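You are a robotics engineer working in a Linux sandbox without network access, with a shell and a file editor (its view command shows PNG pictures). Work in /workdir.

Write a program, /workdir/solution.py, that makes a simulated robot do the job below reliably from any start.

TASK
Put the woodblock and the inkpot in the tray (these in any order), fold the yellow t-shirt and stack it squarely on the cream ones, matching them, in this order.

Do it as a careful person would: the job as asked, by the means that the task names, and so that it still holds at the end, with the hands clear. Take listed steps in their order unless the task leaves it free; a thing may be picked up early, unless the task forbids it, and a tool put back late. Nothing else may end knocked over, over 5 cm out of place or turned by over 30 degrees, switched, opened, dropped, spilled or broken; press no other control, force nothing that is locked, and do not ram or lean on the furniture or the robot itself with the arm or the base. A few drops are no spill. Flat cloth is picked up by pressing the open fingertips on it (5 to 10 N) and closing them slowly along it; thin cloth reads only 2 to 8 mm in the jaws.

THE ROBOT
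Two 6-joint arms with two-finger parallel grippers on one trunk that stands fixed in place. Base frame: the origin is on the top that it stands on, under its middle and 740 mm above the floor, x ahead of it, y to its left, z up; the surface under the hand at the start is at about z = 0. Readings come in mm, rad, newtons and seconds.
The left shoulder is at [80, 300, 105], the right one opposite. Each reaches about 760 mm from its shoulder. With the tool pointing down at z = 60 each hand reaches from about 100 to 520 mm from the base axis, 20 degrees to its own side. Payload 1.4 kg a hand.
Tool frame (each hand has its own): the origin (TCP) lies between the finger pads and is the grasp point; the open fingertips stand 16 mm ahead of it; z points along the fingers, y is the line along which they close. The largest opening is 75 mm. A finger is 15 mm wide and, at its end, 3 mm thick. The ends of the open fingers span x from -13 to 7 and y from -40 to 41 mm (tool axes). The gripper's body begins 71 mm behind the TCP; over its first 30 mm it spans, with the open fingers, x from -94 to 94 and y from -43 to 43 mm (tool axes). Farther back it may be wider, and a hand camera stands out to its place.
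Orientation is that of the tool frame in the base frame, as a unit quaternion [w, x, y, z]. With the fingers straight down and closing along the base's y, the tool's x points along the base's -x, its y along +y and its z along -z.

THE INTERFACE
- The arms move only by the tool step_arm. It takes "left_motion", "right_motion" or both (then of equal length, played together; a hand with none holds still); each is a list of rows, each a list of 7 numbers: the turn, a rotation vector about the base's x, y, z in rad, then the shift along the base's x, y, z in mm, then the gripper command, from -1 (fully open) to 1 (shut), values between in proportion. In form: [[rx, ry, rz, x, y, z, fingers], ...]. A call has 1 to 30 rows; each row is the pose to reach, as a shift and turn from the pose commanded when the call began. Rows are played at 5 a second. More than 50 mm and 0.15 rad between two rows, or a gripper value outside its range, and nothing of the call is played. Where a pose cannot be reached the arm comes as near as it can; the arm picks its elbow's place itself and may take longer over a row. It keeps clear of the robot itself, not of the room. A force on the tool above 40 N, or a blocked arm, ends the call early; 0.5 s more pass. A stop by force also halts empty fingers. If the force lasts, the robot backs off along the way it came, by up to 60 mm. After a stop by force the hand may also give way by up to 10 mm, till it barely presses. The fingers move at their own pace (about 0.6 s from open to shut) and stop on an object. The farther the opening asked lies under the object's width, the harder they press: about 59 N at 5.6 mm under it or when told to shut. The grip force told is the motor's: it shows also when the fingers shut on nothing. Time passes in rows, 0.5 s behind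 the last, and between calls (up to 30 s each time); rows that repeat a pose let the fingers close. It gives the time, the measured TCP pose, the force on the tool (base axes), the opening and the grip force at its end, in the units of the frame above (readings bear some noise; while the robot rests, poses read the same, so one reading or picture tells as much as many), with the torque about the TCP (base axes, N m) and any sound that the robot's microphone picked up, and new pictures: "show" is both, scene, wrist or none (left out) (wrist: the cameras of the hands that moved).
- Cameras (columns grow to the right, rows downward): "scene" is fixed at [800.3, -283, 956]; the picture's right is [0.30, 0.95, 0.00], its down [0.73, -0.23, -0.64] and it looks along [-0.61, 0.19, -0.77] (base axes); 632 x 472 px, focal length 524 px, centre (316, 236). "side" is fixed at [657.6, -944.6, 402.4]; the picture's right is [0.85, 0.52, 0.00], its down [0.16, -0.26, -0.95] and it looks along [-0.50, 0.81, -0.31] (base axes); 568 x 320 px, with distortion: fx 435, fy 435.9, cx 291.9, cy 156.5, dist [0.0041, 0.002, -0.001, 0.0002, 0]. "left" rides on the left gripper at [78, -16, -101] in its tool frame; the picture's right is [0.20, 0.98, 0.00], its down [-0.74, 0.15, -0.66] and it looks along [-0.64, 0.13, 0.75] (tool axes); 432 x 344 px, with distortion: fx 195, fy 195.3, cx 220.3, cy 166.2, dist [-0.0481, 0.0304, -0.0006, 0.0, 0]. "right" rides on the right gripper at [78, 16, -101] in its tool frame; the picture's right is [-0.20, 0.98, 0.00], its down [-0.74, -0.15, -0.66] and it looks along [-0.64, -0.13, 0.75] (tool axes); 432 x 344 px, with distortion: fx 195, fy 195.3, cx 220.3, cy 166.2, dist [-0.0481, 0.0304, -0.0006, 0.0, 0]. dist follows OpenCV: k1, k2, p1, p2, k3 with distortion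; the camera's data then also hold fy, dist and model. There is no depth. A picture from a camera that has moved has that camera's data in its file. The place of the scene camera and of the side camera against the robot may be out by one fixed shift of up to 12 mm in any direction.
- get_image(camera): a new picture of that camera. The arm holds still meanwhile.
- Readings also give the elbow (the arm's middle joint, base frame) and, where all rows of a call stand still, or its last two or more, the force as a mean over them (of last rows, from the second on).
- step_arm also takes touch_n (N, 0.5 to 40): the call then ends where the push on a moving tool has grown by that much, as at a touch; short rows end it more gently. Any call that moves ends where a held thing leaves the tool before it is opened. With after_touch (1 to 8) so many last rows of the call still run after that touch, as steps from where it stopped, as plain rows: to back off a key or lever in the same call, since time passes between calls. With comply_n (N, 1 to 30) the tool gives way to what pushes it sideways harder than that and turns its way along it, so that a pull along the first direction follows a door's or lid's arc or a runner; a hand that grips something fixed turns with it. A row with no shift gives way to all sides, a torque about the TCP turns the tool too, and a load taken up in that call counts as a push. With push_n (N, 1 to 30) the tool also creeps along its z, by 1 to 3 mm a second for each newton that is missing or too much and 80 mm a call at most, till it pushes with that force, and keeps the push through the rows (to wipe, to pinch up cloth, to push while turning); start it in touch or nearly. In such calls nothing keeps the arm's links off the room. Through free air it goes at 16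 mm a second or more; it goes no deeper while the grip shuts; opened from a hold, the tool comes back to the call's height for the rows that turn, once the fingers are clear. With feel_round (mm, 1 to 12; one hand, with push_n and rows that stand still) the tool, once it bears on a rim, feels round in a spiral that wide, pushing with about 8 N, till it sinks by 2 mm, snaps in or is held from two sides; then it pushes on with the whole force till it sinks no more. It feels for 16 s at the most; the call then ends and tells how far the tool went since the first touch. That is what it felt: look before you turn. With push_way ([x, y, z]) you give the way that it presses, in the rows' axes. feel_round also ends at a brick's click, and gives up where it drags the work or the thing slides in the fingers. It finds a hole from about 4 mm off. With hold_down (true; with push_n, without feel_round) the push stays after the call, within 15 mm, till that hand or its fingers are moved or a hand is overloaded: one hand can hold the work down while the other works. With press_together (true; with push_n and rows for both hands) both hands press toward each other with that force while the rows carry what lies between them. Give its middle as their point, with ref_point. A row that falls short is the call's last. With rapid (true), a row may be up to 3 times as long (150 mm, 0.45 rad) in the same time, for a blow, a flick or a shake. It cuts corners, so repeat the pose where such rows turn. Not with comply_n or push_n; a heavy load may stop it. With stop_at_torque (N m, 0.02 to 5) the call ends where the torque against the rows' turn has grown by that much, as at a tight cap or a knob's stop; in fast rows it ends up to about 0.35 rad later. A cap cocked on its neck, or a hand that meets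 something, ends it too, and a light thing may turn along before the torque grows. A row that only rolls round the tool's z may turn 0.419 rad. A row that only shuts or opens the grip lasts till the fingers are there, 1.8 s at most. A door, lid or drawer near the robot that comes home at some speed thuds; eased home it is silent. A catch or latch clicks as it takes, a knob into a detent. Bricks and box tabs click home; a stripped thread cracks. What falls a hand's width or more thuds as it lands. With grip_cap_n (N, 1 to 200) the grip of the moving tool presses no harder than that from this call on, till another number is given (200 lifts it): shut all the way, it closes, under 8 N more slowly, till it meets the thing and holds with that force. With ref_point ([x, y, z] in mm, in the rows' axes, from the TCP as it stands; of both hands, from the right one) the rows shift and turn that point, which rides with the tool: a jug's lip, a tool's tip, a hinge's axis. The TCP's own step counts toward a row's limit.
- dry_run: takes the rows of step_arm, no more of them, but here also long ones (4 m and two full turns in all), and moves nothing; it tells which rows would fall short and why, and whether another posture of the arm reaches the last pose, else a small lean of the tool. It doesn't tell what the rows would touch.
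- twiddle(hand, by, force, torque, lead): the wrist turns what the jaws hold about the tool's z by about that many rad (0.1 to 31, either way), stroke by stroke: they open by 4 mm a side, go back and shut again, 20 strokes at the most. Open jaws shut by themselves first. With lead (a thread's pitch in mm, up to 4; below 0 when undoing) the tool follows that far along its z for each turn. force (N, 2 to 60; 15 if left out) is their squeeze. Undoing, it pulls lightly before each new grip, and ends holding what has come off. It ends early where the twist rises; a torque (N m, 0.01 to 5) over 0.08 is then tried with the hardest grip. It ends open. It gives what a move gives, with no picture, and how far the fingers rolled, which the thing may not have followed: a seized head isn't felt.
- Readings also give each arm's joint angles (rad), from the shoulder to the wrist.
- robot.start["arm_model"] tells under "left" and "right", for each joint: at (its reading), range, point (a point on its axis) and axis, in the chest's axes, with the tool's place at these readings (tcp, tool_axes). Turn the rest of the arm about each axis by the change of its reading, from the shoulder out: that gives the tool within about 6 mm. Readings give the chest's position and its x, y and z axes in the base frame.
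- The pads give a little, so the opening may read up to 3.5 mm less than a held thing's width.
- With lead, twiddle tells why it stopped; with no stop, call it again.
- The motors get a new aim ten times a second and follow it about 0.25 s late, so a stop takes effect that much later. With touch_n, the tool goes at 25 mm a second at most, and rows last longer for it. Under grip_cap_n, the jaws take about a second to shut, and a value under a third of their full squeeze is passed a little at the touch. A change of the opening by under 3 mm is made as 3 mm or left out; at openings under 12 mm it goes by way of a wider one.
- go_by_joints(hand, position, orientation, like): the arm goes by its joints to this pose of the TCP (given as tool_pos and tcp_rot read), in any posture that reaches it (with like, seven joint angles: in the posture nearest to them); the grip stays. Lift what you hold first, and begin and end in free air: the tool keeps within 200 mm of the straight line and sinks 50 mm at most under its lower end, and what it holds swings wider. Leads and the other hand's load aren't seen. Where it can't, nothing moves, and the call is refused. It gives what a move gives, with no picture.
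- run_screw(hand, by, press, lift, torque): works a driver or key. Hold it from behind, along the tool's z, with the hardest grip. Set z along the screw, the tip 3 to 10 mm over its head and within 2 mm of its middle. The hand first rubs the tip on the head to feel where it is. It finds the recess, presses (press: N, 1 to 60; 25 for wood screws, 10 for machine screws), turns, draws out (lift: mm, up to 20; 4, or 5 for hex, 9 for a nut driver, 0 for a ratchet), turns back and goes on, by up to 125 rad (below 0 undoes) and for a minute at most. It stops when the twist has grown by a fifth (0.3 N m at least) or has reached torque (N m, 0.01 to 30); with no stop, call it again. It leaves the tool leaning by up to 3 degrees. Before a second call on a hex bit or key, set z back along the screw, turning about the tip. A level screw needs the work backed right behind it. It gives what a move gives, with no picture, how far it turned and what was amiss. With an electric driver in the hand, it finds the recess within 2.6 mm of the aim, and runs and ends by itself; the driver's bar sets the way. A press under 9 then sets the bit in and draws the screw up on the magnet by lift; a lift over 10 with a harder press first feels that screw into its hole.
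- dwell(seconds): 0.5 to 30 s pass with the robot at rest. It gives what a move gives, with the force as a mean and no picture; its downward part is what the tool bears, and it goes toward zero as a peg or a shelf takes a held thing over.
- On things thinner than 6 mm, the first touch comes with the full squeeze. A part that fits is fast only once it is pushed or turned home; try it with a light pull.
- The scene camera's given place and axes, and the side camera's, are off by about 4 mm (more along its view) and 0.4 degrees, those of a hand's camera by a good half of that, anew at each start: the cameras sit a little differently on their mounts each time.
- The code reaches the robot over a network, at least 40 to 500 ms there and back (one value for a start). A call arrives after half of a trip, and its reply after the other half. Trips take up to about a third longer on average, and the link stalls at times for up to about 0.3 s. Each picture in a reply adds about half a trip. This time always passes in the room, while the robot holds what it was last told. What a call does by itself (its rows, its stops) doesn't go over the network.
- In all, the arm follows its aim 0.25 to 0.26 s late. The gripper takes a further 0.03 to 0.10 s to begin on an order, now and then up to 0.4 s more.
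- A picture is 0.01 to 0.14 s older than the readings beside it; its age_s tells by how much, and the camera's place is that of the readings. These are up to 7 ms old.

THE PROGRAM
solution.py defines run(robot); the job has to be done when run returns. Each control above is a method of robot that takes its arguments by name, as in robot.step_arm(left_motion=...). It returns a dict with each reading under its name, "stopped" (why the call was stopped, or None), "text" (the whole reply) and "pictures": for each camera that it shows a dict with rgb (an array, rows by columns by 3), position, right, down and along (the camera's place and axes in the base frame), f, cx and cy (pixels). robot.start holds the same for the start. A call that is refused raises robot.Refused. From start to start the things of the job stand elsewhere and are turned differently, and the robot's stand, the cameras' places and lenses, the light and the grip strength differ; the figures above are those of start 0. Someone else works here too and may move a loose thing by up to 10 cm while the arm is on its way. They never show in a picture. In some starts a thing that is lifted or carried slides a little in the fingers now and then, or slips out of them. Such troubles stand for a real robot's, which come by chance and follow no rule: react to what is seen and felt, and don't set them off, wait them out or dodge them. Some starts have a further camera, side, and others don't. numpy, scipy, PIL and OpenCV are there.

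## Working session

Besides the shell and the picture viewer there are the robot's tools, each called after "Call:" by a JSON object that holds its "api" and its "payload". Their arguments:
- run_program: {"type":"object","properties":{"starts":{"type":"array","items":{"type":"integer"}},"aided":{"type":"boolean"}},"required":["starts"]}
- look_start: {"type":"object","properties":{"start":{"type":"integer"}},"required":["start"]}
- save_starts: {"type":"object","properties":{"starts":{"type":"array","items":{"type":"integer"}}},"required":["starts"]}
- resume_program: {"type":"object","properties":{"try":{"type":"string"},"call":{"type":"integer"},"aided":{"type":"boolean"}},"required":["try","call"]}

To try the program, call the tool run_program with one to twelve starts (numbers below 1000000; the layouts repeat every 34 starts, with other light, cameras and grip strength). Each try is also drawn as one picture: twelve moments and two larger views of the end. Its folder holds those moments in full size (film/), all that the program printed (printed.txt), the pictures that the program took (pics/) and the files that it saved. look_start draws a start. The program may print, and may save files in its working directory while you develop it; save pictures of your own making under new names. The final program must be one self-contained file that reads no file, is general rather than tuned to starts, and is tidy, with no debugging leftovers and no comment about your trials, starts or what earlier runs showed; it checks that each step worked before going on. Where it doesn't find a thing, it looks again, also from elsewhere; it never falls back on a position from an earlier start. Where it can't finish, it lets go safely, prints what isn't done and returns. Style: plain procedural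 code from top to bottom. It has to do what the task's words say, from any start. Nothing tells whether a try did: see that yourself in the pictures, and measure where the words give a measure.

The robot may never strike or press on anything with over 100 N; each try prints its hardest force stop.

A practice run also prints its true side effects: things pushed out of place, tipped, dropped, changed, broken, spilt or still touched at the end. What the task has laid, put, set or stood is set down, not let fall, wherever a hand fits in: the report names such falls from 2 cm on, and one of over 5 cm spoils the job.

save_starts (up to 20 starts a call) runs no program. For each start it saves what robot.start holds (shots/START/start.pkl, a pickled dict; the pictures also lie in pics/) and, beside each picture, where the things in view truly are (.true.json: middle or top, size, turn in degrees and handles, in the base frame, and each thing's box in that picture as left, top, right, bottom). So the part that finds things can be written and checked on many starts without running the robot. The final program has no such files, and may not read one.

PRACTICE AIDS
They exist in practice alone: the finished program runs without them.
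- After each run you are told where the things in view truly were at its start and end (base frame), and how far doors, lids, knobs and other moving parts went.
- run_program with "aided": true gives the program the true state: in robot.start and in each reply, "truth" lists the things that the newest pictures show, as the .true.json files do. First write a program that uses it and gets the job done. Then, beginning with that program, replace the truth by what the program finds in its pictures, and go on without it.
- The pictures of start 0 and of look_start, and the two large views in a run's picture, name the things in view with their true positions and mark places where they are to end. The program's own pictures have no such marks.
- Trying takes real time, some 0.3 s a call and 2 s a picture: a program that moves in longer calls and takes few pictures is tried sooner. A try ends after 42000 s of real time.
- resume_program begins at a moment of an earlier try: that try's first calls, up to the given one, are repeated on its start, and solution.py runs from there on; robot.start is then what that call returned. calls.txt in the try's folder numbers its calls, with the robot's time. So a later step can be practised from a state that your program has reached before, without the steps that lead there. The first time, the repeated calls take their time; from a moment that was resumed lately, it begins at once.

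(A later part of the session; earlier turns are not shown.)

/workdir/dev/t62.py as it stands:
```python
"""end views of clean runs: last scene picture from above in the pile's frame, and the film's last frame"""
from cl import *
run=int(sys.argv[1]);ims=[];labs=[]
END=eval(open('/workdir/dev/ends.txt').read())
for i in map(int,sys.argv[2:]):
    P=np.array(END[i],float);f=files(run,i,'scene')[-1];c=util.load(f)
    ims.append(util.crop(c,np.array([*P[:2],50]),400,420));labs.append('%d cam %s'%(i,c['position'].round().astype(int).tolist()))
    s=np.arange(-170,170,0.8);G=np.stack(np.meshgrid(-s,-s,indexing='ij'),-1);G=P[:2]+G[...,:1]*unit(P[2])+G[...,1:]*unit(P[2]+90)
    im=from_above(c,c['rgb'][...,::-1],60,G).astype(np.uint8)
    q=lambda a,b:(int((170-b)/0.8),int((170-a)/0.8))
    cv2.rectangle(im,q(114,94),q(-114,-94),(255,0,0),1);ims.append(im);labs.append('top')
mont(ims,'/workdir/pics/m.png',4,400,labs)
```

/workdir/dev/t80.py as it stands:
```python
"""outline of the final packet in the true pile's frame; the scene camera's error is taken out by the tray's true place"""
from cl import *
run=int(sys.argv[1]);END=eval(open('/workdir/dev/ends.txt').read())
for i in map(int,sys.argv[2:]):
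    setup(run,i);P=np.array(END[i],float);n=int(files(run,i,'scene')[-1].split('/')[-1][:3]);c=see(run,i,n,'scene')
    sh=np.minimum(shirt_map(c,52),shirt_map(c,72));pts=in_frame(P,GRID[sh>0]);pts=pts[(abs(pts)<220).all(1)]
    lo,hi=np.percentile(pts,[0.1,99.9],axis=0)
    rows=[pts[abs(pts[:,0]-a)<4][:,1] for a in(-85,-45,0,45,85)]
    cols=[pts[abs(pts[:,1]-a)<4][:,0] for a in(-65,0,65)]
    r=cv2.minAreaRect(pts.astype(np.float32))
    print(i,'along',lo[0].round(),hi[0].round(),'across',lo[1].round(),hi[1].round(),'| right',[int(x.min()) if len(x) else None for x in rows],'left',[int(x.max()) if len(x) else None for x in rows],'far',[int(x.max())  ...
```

Call:
{"api": "run_program", "payload": {"starts": [407,408,409,410,411,412,413,414,415,416]}}

```text
start 407: the program ran to its end; ended at 152 s after 63 calls; force stops 0; side effects: none; picture: runs/027_start407/film.png
truly, at the start (base frame, mm): woodblock middle [479.0, 221.0, 10.0], turned -113.0 degrees; tray top [208.0, 31.0, 10.0], turned 86.0 degrees; inkpot middle [378.0, 198.0, 20.0], turned -79.0 degrees; yellow t-shirt middle [240.0, -550.0, 32.0], its own corners (two of the hem, then the upper outer ends) [[316.0, -573.0, 1.0], [245.0, -556.0, 1.0], [228.0, -440.0, 1.0], [265.0, -641.0, 1.0]], the middle of its top edge [169.0, -500.0, 5.0], 21% lying open; purple block middle [350.0, 555.0, 12.0], turned -178.0 degrees; folded cream t-shirt middle [402.0, 20.0, 37.0], turned 87.0 degrees; folded cream t-shirt middle [394.0, 22.0, 16.0], turned 85.0 degrees; stock board middle [338.0, 22.0, 3.0], turned 86.0 degrees; tray middle [208.0, 31.0, 17.0], turned 86.0 degrees; address label middle [215.0, 615.0, 75.0], turned 90.0 degrees; label feeder middle [189.0, 615.0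, 38.0], turned 90.0 degrees
truly, at the end (base frame, mm): woodblock middle [211.0, 74.0, 20.0], turned 173.0 degrees; tray top [209.0, 31.0, 10.0], turned 86.0 degrees; inkpot middle [204.0, 0.0, 30.0], turned -68.0 degrees; yellow t-shirt middle [417.0, 18.0, 60.0], its own corners (two of the hem, then the upper outer ends) [[336.0, 12.0, 50.0], [378.0, -2.0, 67.0], [368.0, -7.0, 55.0], [408.0, 57.0, 48.0]], the middle of its top edge [285.0, 33.0, 47.0], 30% lying open; purple block middle [350.0, 555.0, 12.0], turned -178.0 degrees; tray middle [209.0, 31.0, 17.0], turned 86.0 degrees; stock board middle [338.0, 22.0, 3.0], turned 86.0 degrees; address label middle [215.0, 615.0, 75.0], turned 90.0 degrees; folded cream t-shirt middle [402.0, 20.0, 37.0], turned 86.0 degrees; folded cream t-shirt middle [395.0, 22.0, 16.0], turned 85.0 degrees; label feeder middle [189.0, 615.0, 38.0], turned 90.0 degrees
truly, parts that move: door lever turns from 0 (shut) to 40 (open) degrees: -0 at the start, -0 to -0 on the way, -0 at the end
Stopped: the shirt is not neat: its size is not that of the pile. Not done: fold and stack the shirt.

start 408: the program ran to its end; ended at 186 s after 59 calls; force stops 0; side effects: none; picture: runs/027_start408/film.png
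truly, at the start (base frame, mm): woodblock middle [477.0, 329.0, 10.0], turned -90.0 degrees; tray top [166.0, 48.0, 10.0], turned 88.0 degrees; inkpot middle [363.0, 303.0, 20.0], turned -81.0 degrees; yellow t-shirt middle [266.0, -548.0, 32.0], its own corners (two of the hem, then the upper outer ends) [[344.0, -561.0, 1.0], [272.0, -554.0, 1.0], [239.0, -441.0, 1.0], [303.0, -635.0, 1.0]], the middle of its top edge [189.0, -509.0, 5.0], 20% lying open; folded cream t-shirt middle [359.0, 42.0, 37.0], turned 88.0 degrees; folded cream t-shirt middle [352.0, 43.0, 16.0], turned 87.0 degrees; stock board middle [296.0, 43.0, 3.0], turned 88.0 degrees; tray middle [166.0, 48.0, 17.0], turned 88.0 degrees
truly, at the end (base frame, mm): woodblock middle [176.0, 81.0, 20.0], turned 179.0 degrees; tray top [166.0, 48.0, 10.0], turned 87.0 degrees; inkpot middle [169.0, 5.0, 30.0], turned -83.0 degrees; yellow t-shirt middle [368.0, 38.0, 59.0], its own corners (two of the hem, then the upper outer ends) [[290.0, 42.0, 54.0], [320.0, 53.0, 63.0], [356.0, 13.0, 57.0], [330.0, 83.0, 49.0]], the middle of its top edge [246.0, 55.0, 49.0], 29% lying open; tray middle [166.0, 48.0, 17.0], turned 87.0 degrees; folded cream t-shirt middle [360.0, 42.0, 37.0], turned 87.0 degrees; stock board middle [296.0, 43.0, 3.0], turned 87.0 degrees; folded cream t-shirt middle [353.0, 43.0, 16.0], turned 87.0 degrees
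truly, parts that move: door lever turns from 0 (shut) to 40 (open) degrees: -0 at the start, -0 to -0 on the way, -0 at the end

start 409: the program ran to its end; ended at 233 s after 87 calls; force stops 0; side effects: none; picture: runs/027_start409/film.png
truly, at the start (base frame, mm): woodblock middle [525.0, 487.0, 10.0], turned -99.0 degrees; tray top [247.0, 291.0, 10.0], turned 71.0 degrees; inkpot middle [369.0, 470.0, 20.0], turned -79.0 degrees; yellow t-shirt middle [354.0, -316.0, 32.0], its own corners (two of the hem, then the upper outer ends) [[433.0, -307.0, 1.0], [361.0, -319.0, 1.0], [300.0, -219.0, 1.0], [413.0, -390.0, 1.0]], the middle of its top edge [270.0, -297.0, 5.0], 20% lying open; address label middle [265.0, 915.0, 75.0], turned 90.0 degrees; purple block middle [400.0, 855.0, 12.0], turned -178.0 degrees; label feeder middle [239.0, 915.0, 38.0], turned 90.0 degrees; tray middle [247.0, 291.0, 17.0], turned 71.0 degrees; stock board middle [370.0, 249.0, 3.0], turned 71.0 degrees; folded cream t-shirt middle [431.0, 231.0, 37.0], turned 72.0 degrees; folded cream t-shirt middle [425.0, 232.0, 16.0], turned 71.0 degrees
truly, at the end (base frame, mm): woodblock middle [248.0, 331.0, 20.0], turned 156.0 degrees; tray top [246.0, 293.0, 10.0], turned 75.0 degrees; inkpot middle [230.0, 254.0, 30.0], turned -122.0 degrees; yellow t-shirt middle [443.0, 255.0, 59.0], its own corners (two of the hem, then the upper outer ends) [[330.0, 242.0, 49.0], [397.0, 248.0, 59.0], [426.0, 215.0, 54.0], [429.0, 286.0, 48.0]], the middle of its top edge [336.0, 299.0, 52.0], 29% lying open; tray middle [246.0, 293.0, 17.0], turned 75.0 degrees; stock board middle [375.0, 269.0, 3.0], turned 75.0 degrees; folded cream t-shirt middle [437.0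, 255.0, 37.0], turned 76.0 degrees; folded cream t-shirt middle [430.0, 258.0, 16.0], turned 75.0 degrees

start 410: the program ran to its end; ended at 149 s after 54 calls; force stops 0; side effects: none; picture: runs/027_start410/film.png
truly, at the start (base frame, mm): woodblock middle [435.0, 218.0, 10.0], turned -82.0 degrees; tray top [208.0, 39.0, 10.0], turned 90.0 degrees; inkpot middle [345.0, 228.0, 20.0], turned -68.0 degrees; yellow t-shirt middle [174.0, -576.0, 32.0], its own corners (two of the hem, then the upper outer ends) [[251.0, -596.0, 1.0], [180.0, -582.0, 1.0], [158.0, -467.0, 1.0], [203.0, -666.0, 1.0]], the middle of its top edge [102.0, -529.0, 5.0], 20% lying open; folded cream t-shirt middle [401.0, 40.0, 37.0], turned 90.0 degrees; folded cream t-shirt middle [394.0, 39.0, 16.0], turned 89.0 degrees; purple block middle [350.0, 555.0, 12.0], turned -178.0 degrees; stock board middle [338.0, 38.0, 3.0], turned 90.0 degrees; tray middle [208.0, 39.0, 17.0], turned 90.0 degrees; address label middle [215.0, 615.0, 75.0], turned 90.0 degrees; label feeder middle [189.0, 615.0, 38.0], turned 90.0 degrees
truly, at the end (base frame, mm): woodblock middle [209.0, 78.0, 20.0], turned 0.0 degrees; tray top [208.0, 39.0, 10.0], turned 89.0 degrees; inkpot middle [205.0, 0.0, 30.0], turned -54.0 degrees; yellow t-shirt middle [406.0, 39.0, 60.0], its own corners (two of the hem, then the upper outer ends) [[291.0, 4.0, 49.0], [340.0, 21.0, 58.0], [417.0, 40.0, 53.0], [389.0, 80.0, 49.0]], the middle of its top edge [297.0, 50.0, 52.0], 28% lying open; tray middle [208.0, 39.0, 17.0], turned 89.0 degrees; stock board middle [338.0, 38.0, 3.0], turned 89.0 degrees; purple block middle [350.0, 555.0, 12.0], turned -178.0 degrees; folded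 cream t-shirt middle [402.0, 39.0, 37.0], turned 89.0 degrees; folded cream t-shirt middle [394.0, 39.0, 16.0], turned 89.0 degrees; address label middle [215.0, 615.0, 75.0], turned 90.0 degrees; label feeder middle [189.0, 615.0, 38.0], turned 90.0 degrees

start 411: the program ran to its end; ended at 161 s after 57 calls; force stops 0; side effects: none; picture: runs/027_start411/film.png
truly, at the start (base frame, mm): woodblock middle [469.0, 236.0, 10.0], turned -113.0 degrees; tray top [239.0, 18.0, 10.0], turned 80.0 degrees; inkpot middle [377.0, 233.0, 20.0], turned -76.0 degrees; yellow t-shirt middle [362.0, -516.0, 32.0], its own corners (two of the hem, then the upper outer ends) [[441.0, -526.0, 1.0], [368.0, -521.0, 1.0], [332.0, -409.0, 1.0], [402.0, -601.0, 1.0]], the middle of its top edge [284.0, -478.0, 5.0], 21% lying open; folded cream t-shirt middle [430.0, -12.0, 37.0], turned 81.0 degrees; folded cream t-shirt middle [423.0, -6.0, 16.0], turned 80.0 degrees; stock board middle [367.0, -4.0, 3.0], turned 80.0 degrees; purple block middle [400.0, 605.0, 12.0], turned -178.0 degrees; tray middle [239.0, 18.0, 17.0], turned 80.0 degrees; label feeder middle [239.0, 665.0, 38.0], turned 90.0 degrees
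truly, at the end (base frame, mm): woodblock middle [246.0, 54.0, 20.0], turned 170.0 degrees; tray top [240.0, 18.0, 10.0], turned 80.0 degrees; inkpot middle [234.0, -22.0, 30.0], turned -73.0 degrees; yellow t-shirt middle [463.0, -17.0, 62.0], its own corners (two of the hem, then the upper outer ends) [[384.0, 7.0, 49.0], [384.0, -14.0, 54.0], [466.0, -36.0, 77.0], [460.0, 0.0, 48.0]], the middle of its top edge [355.0, 3.0, 52.0], 26% lying open; tray middle [240.0, 18.0, 17.0], turned 80.0 degrees; stock board middle [368.0, -4.0, 3.0], turned 80.0 degrees; folded cream t-shirt middle [432.0, -13.0, 37.0], turned 80.0 degrees; folded cream t-shirt middle [424.0, -6.0, 16.0], turned 79.0 degrees; purple block middle [400.0, 605.0, 12.0], turned -178.0 degrees; label feeder middle [239.0, 665.0, 38.0], turned 90.0 degrees
Stopped: the shirt is not neat: its size is not that of the pile, its edges are not those of the pile. Not done: fold and stack the shirt.

start 412: the program ran to its end; ended at 134 s after 55 calls; force stops 0; side effects: none; picture: runs/027_start412/film.png
truly, at the start (base frame, mm): woodblock middle [417.0, 227.0, 10.0], turned -98.0 degrees; tray top [219.0, 41.0, 10.0], turned 87.0 degrees; inkpot middle [352.0, 205.0, 20.0], turned -94.0 degrees; yellow t-shirt middle [300.0, -626.0, 32.0], its own corners (two of the hem, then the upper outer ends) [[379.0, -619.0, 1.0], [307.0, -630.0, 1.0], [248.0, -529.0, 1.0], [357.0, -702.0, 1.0]], the middle of its top edge [216.0, -607.0, 5.0], 21% lying open; folded cream t-shirt middle [412.0, 34.0, 37.0], turned 88.0 degrees; purple block middle [350.0, 555.0, 12.0], turned -178.0 degrees; folded cream t-shirt middle [405.0, 35.0, 16.0], turned 87.0 degrees; stock board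 middle [349.0, 35.0, 3.0], turned 87.0 degrees; tray middle [219.0, 41.0, 17.0], turned 87.0 degrees; address label middle [215.0, 615.0, 75.0], turned 90.0 degrees; label feeder middle [189.0, 615.0, 38.0], turned 90.0 degrees
truly, at the end (base frame, mm): woodblock middle [214.0, 73.0, 20.0], turned 0.0 degrees; tray top [219.0, 41.0, 10.0], turned 87.0 degrees; inkpot middle [219.0, -7.0, 30.0], turned -95.0 degrees; yellow t-shirt middle [425.0, 16.0, 60.0], its own corners (two of the hem, then the upper outer ends) [[349.0, 23.0, 49.0], [363.0, 21.0, 62.0], [391.0, -11.0, 65.0], [388.0, 46.0, 48.0]], the middle of its top edge [310.0, 37.0, 52.0], 28% lying open; tray middle [219.0, 41.0, 17.0], turned 87.0 degrees; stock board middle [349.0, 34.0, 3.0], turned 87.0 degrees; purple block middle [350.0, 555.0, 12.0], turned -178.0 degrees; folded cream t-shirt middle [414.0, 34.0, 37.0], turned 87.0 degrees; folded cream t-shirt middle [406.0, 35.0, 16.0], turned 86.0 degrees; address label middle [215.0, 615.0, 75.0], turned 90.0 degrees; label feeder middle [189.0, 615.0, 38.0], turned 90.0 degrees

start 413: the program ran to its end; ended at 178 s after 70 calls; force stops 0; side effects: none; picture: runs/027_start413/film.png
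truly, at the start (base frame, mm): woodblock middle [424.0, 295.0, 10.0], turned -64.0 degrees; tray top [221.0, 92.0, 10.0], turned 91.0 degrees; inkpot middle [319.0, 304.0, 20.0], turned -113.0 degrees; yellow t-shirt middle [316.0, -449.0, 32.0], its own corners (two of the hem, then the upper outer ends) [[393.0, -428.0, 1.0], [323.0, -451.0, 1.0], [247.0, -362.0, 1.0], [385.0, -513.0, 1.0]], the middle of its top edge [230.0, -444.0, 5.0], 21% lying open; folded cream t-shirt middle [415.0, 97.0, 37.0], turned 91.0 degrees; folded cream t-shirt middle [406.0, 95.0, 16.0], turned 90.0 degrees; stock board middle [351.0, 94.0, 3.0], turned 91.0 degrees; tray middle [221.0, 92.0, 17.0], turned 91.0 degrees; purple block middle [350.0, 655.0, 12.0], turned -178.0 degrees
truly, at the end (base frame, mm): woodblock middle [246.0, 155.0, 20.0], turned -9.0 degrees; tray top [237.0, 113.0, 10.0], turned 80.0 degrees; inkpot middle [235.0, 75.0, 30.0], turned -129.0 degrees; yellow t-shirt middle [434.0, 84.0, 58.0], its own corners (two of the hem, then the upper outer ends) [[308.0, 36.0, 41.0], [376.0, 61.0, 54.0], [402.0, 46.0, 57.0], [424.0, 101.0, 48.0]], the middle of its top edge [330.0, 116.0, 52.0], 29% lying open; tray middle [237.0, 113.0, 17.0], turned 80.0 degrees; stock board middle [365.0, 91.0, 3.0], turned 80.0 degrees; folded cream t-shirt middle [429.0, 83.0, 37.0], turned 80.0 degrees; folded cream t-shirt middle [422.0, 90.0, 16.0], turned 79.0 degrees; purple block middle [350.0, 655.0, 12.0], turned -178.0 degrees; address label middle [215.0, 715.0, 75.0], turned 90.0 degrees

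start 414: the program ran to its end; ended at 140 s after 55 calls; force stops 0; side effects: none; picture: runs/027_start414/film.png
truly, at the start (base frame, mm): woodblock middle [462.0, 216.0, 10.0], turned -93.0 degrees; tray top [172.0, 13.0, 10.0], turned 78.0 degrees; inkpot middle [306.0, 204.0, 20.0], turned -97.0 degrees; yellow t-shirt middle [183.0, -599.0, 32.0], its own corners (two of the hem, then the upper outer ends) [[258.0, -624.0, 1.0], [187.0, -605.0, 1.0], [175.0, -488.0, 1.0], [204.0, -691.0, 1.0]], the middle of its top edge [114.0, -546.0, 5.0], 21% lying open; purple block middle [350.0, 555.0, 12.0], turned -178.0 degrees; folded cream t-shirt middle [362.0, -27.0, 37.0], turned 78.0 degrees; folded cream t-shirt middle [355.0, -22.0, 16.0], turned 77.0 degrees; stock board middle [299.0, -15.0, 3.0], turned 78.0 degrees; address label middle [215.0, 615.0, 75.0], turned 90.0 degrees; tray middle [172.0, 13.0, 17.0], turned 78.0 degrees; label feeder middle [189.0, 615.0, 38.0], turned 90.0 degrees
truly, at the end (base frame, mm): woodblock middle [183.0, 54.0, 20.0], turned -13.0 degrees; tray top [173.0, 13.0, 10.0], turned 77.0 degrees; inkpot middle [167.0, -26.0, 30.0], turned -89.0 degrees; yellow t-shirt middle [375.0, -33.0, 60.0], its own corners (two of the hem, then the upper outer ends) [[293.0, -12.0, 54.0], [314.0, -31.0, 56.0], [336.0, -53.0, 55.0], [365.0, 5.0, 49.0]], the middle of its top edge [256.0, -6.0, 49.0], 29% lying open; tray middle [173.0, 13.0, 17.0], turned 77.0 degrees; stock board middle [299.0, -16.0, 3.0], turned 77.0 degrees; folded cream t-shirt middle [362.0, -27.0, 37.0], turned 78.0 degrees; folded cream t-shirt middle [356.0, -23.0, 16.0], turned 77.0 degrees; purple block middle [350.0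, 555.0, 12.0], turned -178.0 degrees; address label middle [215.0, 615.0, 75.0], turned 90.0 degrees; label feeder middle [189.0, 615.0, 38.0], turned 90.0 degrees

start 415: the program ran to its end; ended at 164 s after 60 calls; force stops 0; side effects: none; picture: runs/027_start415/film.png
truly, at the start (base frame, mm): woodblock middle [472.0, 314.0, 10.0], turned -93.0 degrees; tray top [201.0, 31.0, 10.0], turned 88.0 degrees; inkpot middle [328.0, 274.0, 20.0], turned -104.0 degrees; yellow t-shirt middle [213.0, -518.0, 32.0], its own corners (two of the hem, then the upper outer ends) [[291.0, -501.0, 1.0], [221.0, -520.0, 1.0], [150.0, -427.0, 1.0], [279.0, -585.0, 1.0]], the middle of its top edge [127.0, -508.0, 5.0], 20% lying open; folded cream t-shirt middle [394.0, 28.0, 37.0], turned 89.0 degrees; folded cream t-shirt middle [387.0, 28.0, 16.0], turned 88.0 degrees; stock board middle [331.0, 28.0, 3.0], turned 88.0 degrees; tray middle [201.0, 31.0, 17.0], turned 88.0 degrees; purple block middle [350.0, 655.0, 12.0], turned -178.0 degrees
truly, at the end (base frame, mm): woodblock middle [199.0, 68.0, 20.0], turned -179.0 degrees; inkpot middle [202.0, -16.0, 30.0], turned -102.0 degrees; yellow t-shirt middle [399.0, 11.0, 59.0], its own corners (two of the hem, then the upper outer ends) [[338.0, 37.0, 57.0], [358.0, 20.0, 68.0], [380.0, -14.0, 56.0], [373.0, 47.0, 49.0]], the middle of its top edge [274.0, 11.0, 38.0], 29% lying open; tray middle [201.0, 31.0, 17.0], turned 88.0 degrees; folded cream t-shirt middle [395.0, 28.0, 37.0], turned 88.0 degrees; stock board middle [331.0, 27.0, 3.0], turned 88.0 degrees; folded cream t-shirt middle [387.0, 28.0, 16.0], turned 87.0 degrees; door lever middle [-272.0, -861.0, 281.0],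 turned to -0.0 degrees (shut 0.0, open 40.0); purple block middle [350.0, 655.0, 12.0], turned -178.0 degrees; address label middle [215.0, 715.0, 75.0], turned 90.0 degrees; label feeder middle [189.0, 715.0, 38.0], turned 90.0 degrees
truly, parts that move: door lever turns from 0 (shut) to 40 (open) degrees: -0 at the start, -0 to -0 on the way, -0 at the end
Stopped: the shirt is not neat: its edges are not those of the pile. Not done: fold and stack the shirt.

start 416: the program ran to its end; ended at 247 s after 91 calls; force stops 0; side effects: none; picture: runs/027_start416/film.png
truly, at the start (base frame, mm): woodblock middle [487.0, 557.0, 10.0], turned -61.0 degrees; tray top [260.0, 307.0, 10.0], turned 90.0 degrees; inkpot middle [375.0, 519.0, 20.0], turned -121.0 degrees; yellow t-shirt middle [277.0, -207.0, 32.0], its own corners (two of the hem, then the upper outer ends) [[356.0, -217.0, 1.0], [283.0, -212.0, 1.0], [248.0, -100.0, 1.0], [316.0, -293.0, 1.0]], the middle of its top edge [200.0, -168.0, 5.0], 21% lying open; tray middle [260.0, 307.0, 17.0], turned 90.0 degrees; address label middle [265.0, 965.0, 75.0], turned 90.0 degrees; label feeder middle [239.0, 965.0, 38.0], turned 90.0 degrees; purple block middle [400.0, 905.0, 12.0], turned -178.0 degrees; stock board middle [389.0, 307.0, 3.0], turned 90.0 degrees; folded cream t-shirt middle [453.0, 308.0, 37.0], turned 90.0 degrees; folded cream t-shirt middle [446.0, 307.0, 16.0], turned 89.0 degrees
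truly, at the end (base frame, mm): woodblock middle [248.0, 356.0, 20.0], turned -98.0 degrees; tray top [245.0, 316.0, 10.0], turned 85.0 degrees; inkpot middle [242.0, 272.0, 30.0], turned -158.0 degrees; yellow t-shirt middle [461.0, 292.0, 59.0], its own corners (two of the hem, then the upper outer ends) [[362.0, 292.0, 49.0], [420.0, 268.0, 61.0], [478.0, 325.0, 66.0], [451.0, 328.0, 48.0]], the middle of its top edge [344.0, 316.0, 52.0], 29% lying open; tray middle [245.0, 316.0, 17.0], turned 85.0 degrees; stock board middle [376.0, 311.0, 3.0], turned 85.0 degrees; folded cream t-shirt middle [440.0, 307.0, 37.0], turned 85.0 degrees; folded cream t-shirt middle [432.0, 309.0, 16.0], turned 84.0 degrees
```

```bash
cd /workdir; cd dev; python3 - <<'E'
d=eval(open('ends.txt').read())
d.update({407:(402,20,-4),408:(360,42,-3),409:(437,255,-14),410:(402,39,-1),411:(432,-13,-10),412:(414,34,-3),413:(429,83,-10),414:(362,-27,-12),415:(395,28,-2),416:(440,307,-5)})
open('ends.txt','w').write(repr(d))
E
python3 t80.py 27 407 408 409 410 411 412 413 414 415 416
python3 t62.py 27 407 408 409 410 411 412; cp ../pics/m.png ../pics/m27a.png; python3 t62.py 27 413 414 415 416; cp ../pics/m.png ../pics/m27b.png
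```

```text
407 along -122.0 131.0 across -86.0 97.0 | right [-64, -75, -84, -83, -88] left [94, 97, 94, 95, 92] far [113, 120, 125] rect [183. 257.] -3 fill 0.91
408 along -90.0 113.0 across -98.0 80.0 | right [67, 31, 2, -97, -95] left [79, 77, 79, 70, 70] far [105, 106, 112] rect [175. 210.] -4 fill 0.69
409 along -112.0 112.0 across -89.0 99.0 | right [-77, -82, -86, -88, -87] left [90, 97, 98, 99, 96] far [96, 101, 113] rect [190. 225.] -4 fill 0.91
410 along -93.0 108.0 across -100.0 80.0 | right [-94, -95, -99, -100, -91] left [-34, 74, 71, 81, 78] far [91, 110, 104] rect [184. 202.] -3 fill 0.9
411 along -67.0 126.0 across -80.0 95.0 | right [None, -74, -66, -69, -79] left [None, 83, 88, 94, 97] far [120, 126, 120] rect [196. 181.] 0 fill 0.91
412 along -84.0 122.0 across -108.0 80.0 | right [-96, -108, -106, -105, -103] left [35, 81, 76, 68, 64] far [107, 122, 94] rect [190. 206.] -2 fill 0.9
413 along -109.0 114.0 across -81.0 106.0 | right [-80, -78, -82, -77, -63] left [104, 104, 105, 106, 105] far [82, 100, 112] rect [195. 222.] -2 fill 0.9
414 along -107.0 96.0 across -92.0 96.0 | right [-89, -89, -91, -88, -67] left [95, 96, 95, 89, 80] far [91, 89, 91] rect [188. 206.] -2 fill 0.93
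415 along -155.0 86.0 across -143.0 51.0 | right [-133, -139, -134, -120, -79] left [37, 36, 40, 45, 52] far [83, 81, None] rect [256. 185.] 4 fill 0.89
416 along -74.0 131.0 across -112.0 77.0 | right [None, -97, -101, -107, -112] left [None, 71, 77, 77, 72] far [128, 132, 108] rect [188. 206.] -5 fill 0.92
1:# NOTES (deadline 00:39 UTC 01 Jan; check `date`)
17:## Context 2: use 23:42 UTC 31 Dec as the hard deadline.
```

View /workdir/pics/m27a.png

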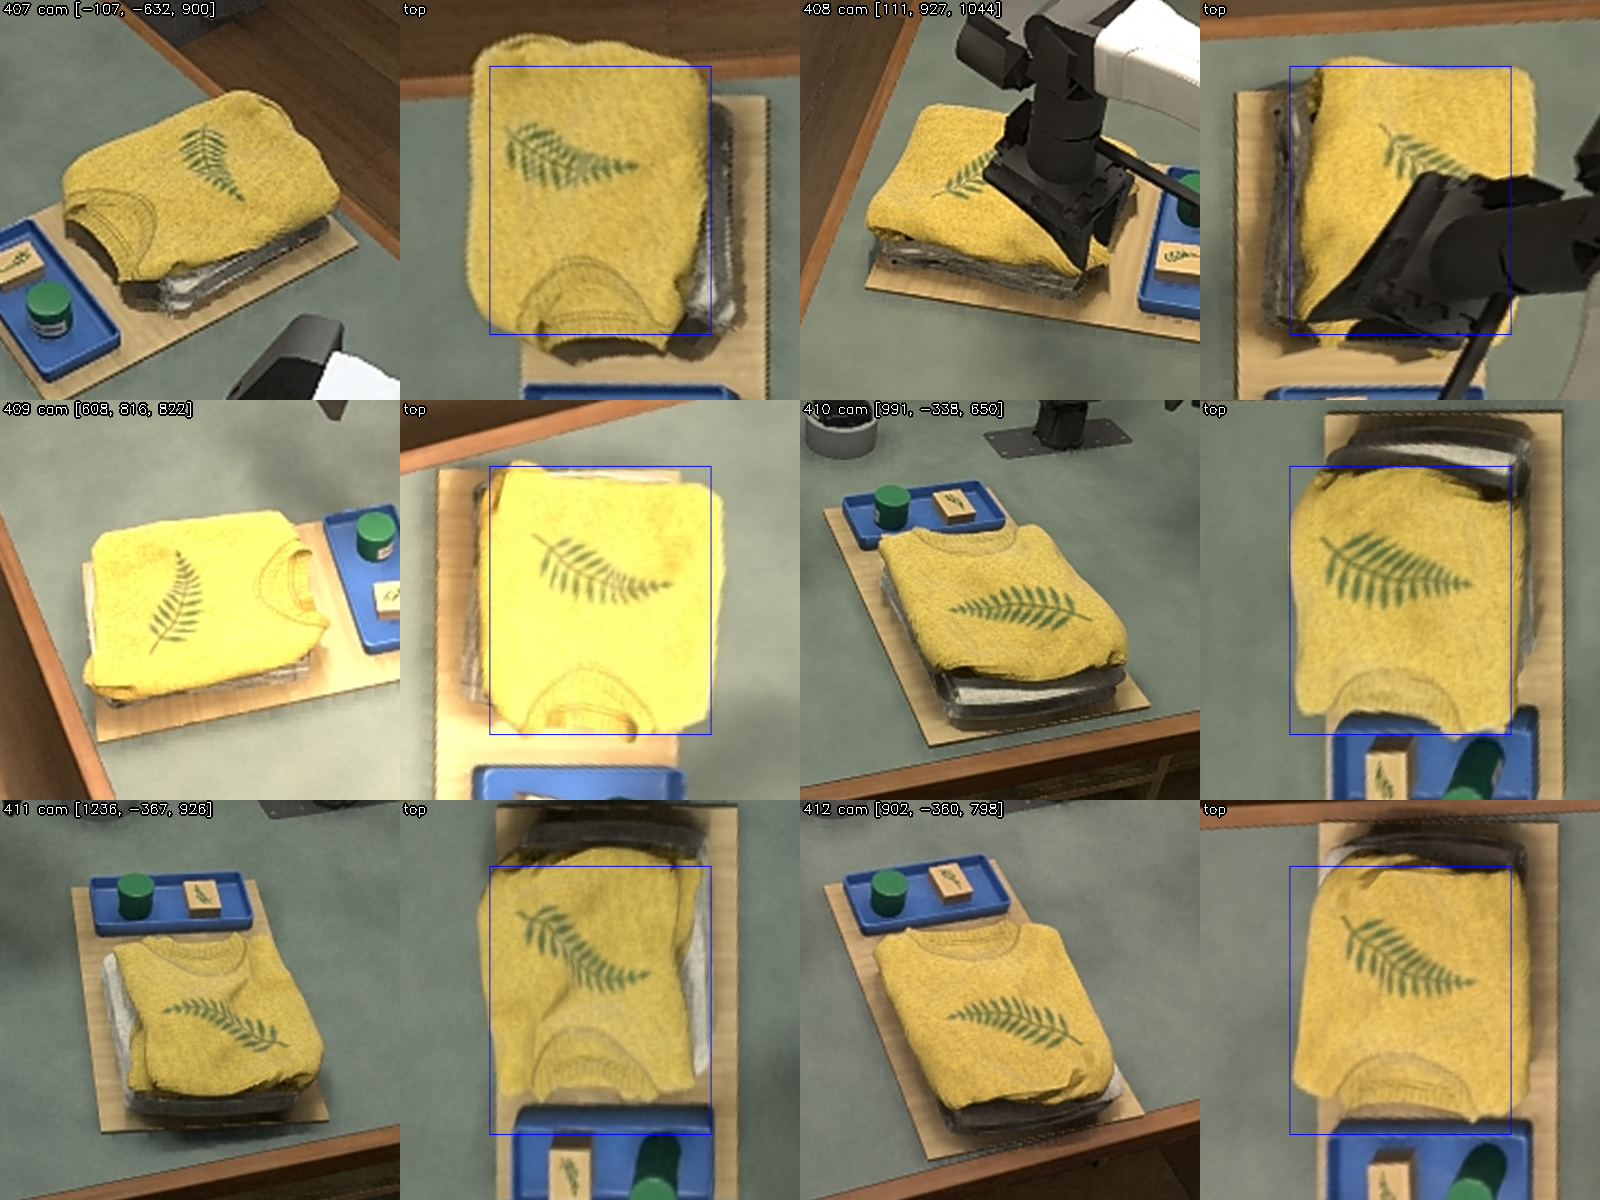

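View /workdir/pics/m27b.png

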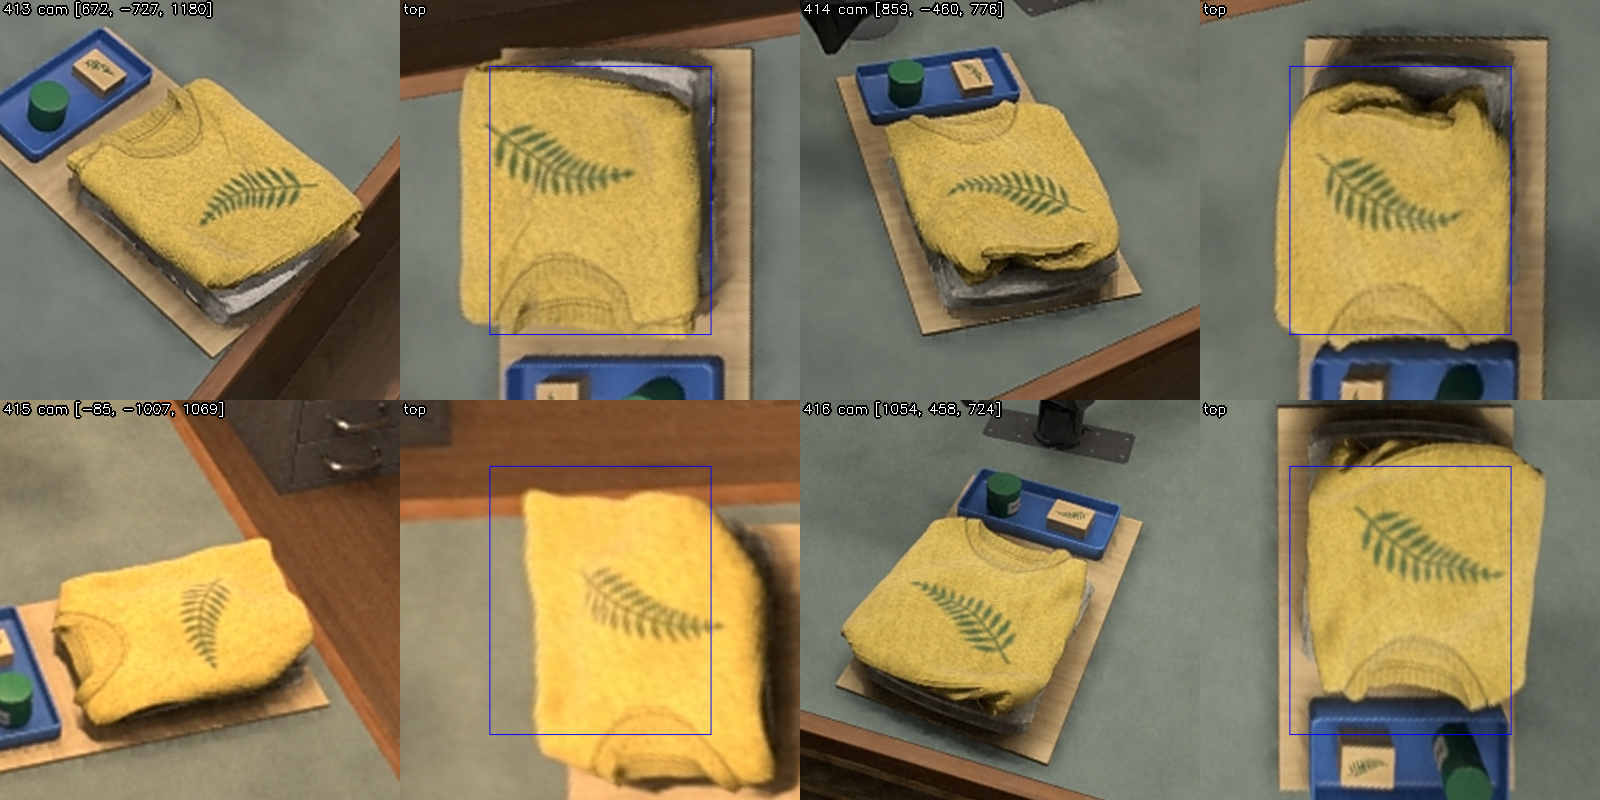

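```bash
cd /workdir; cmp solution.py runs/027_start416/solution.py && cmp solution.py runs/026_start395/solution.py && echo "same as run"
```

```text
same as run
```

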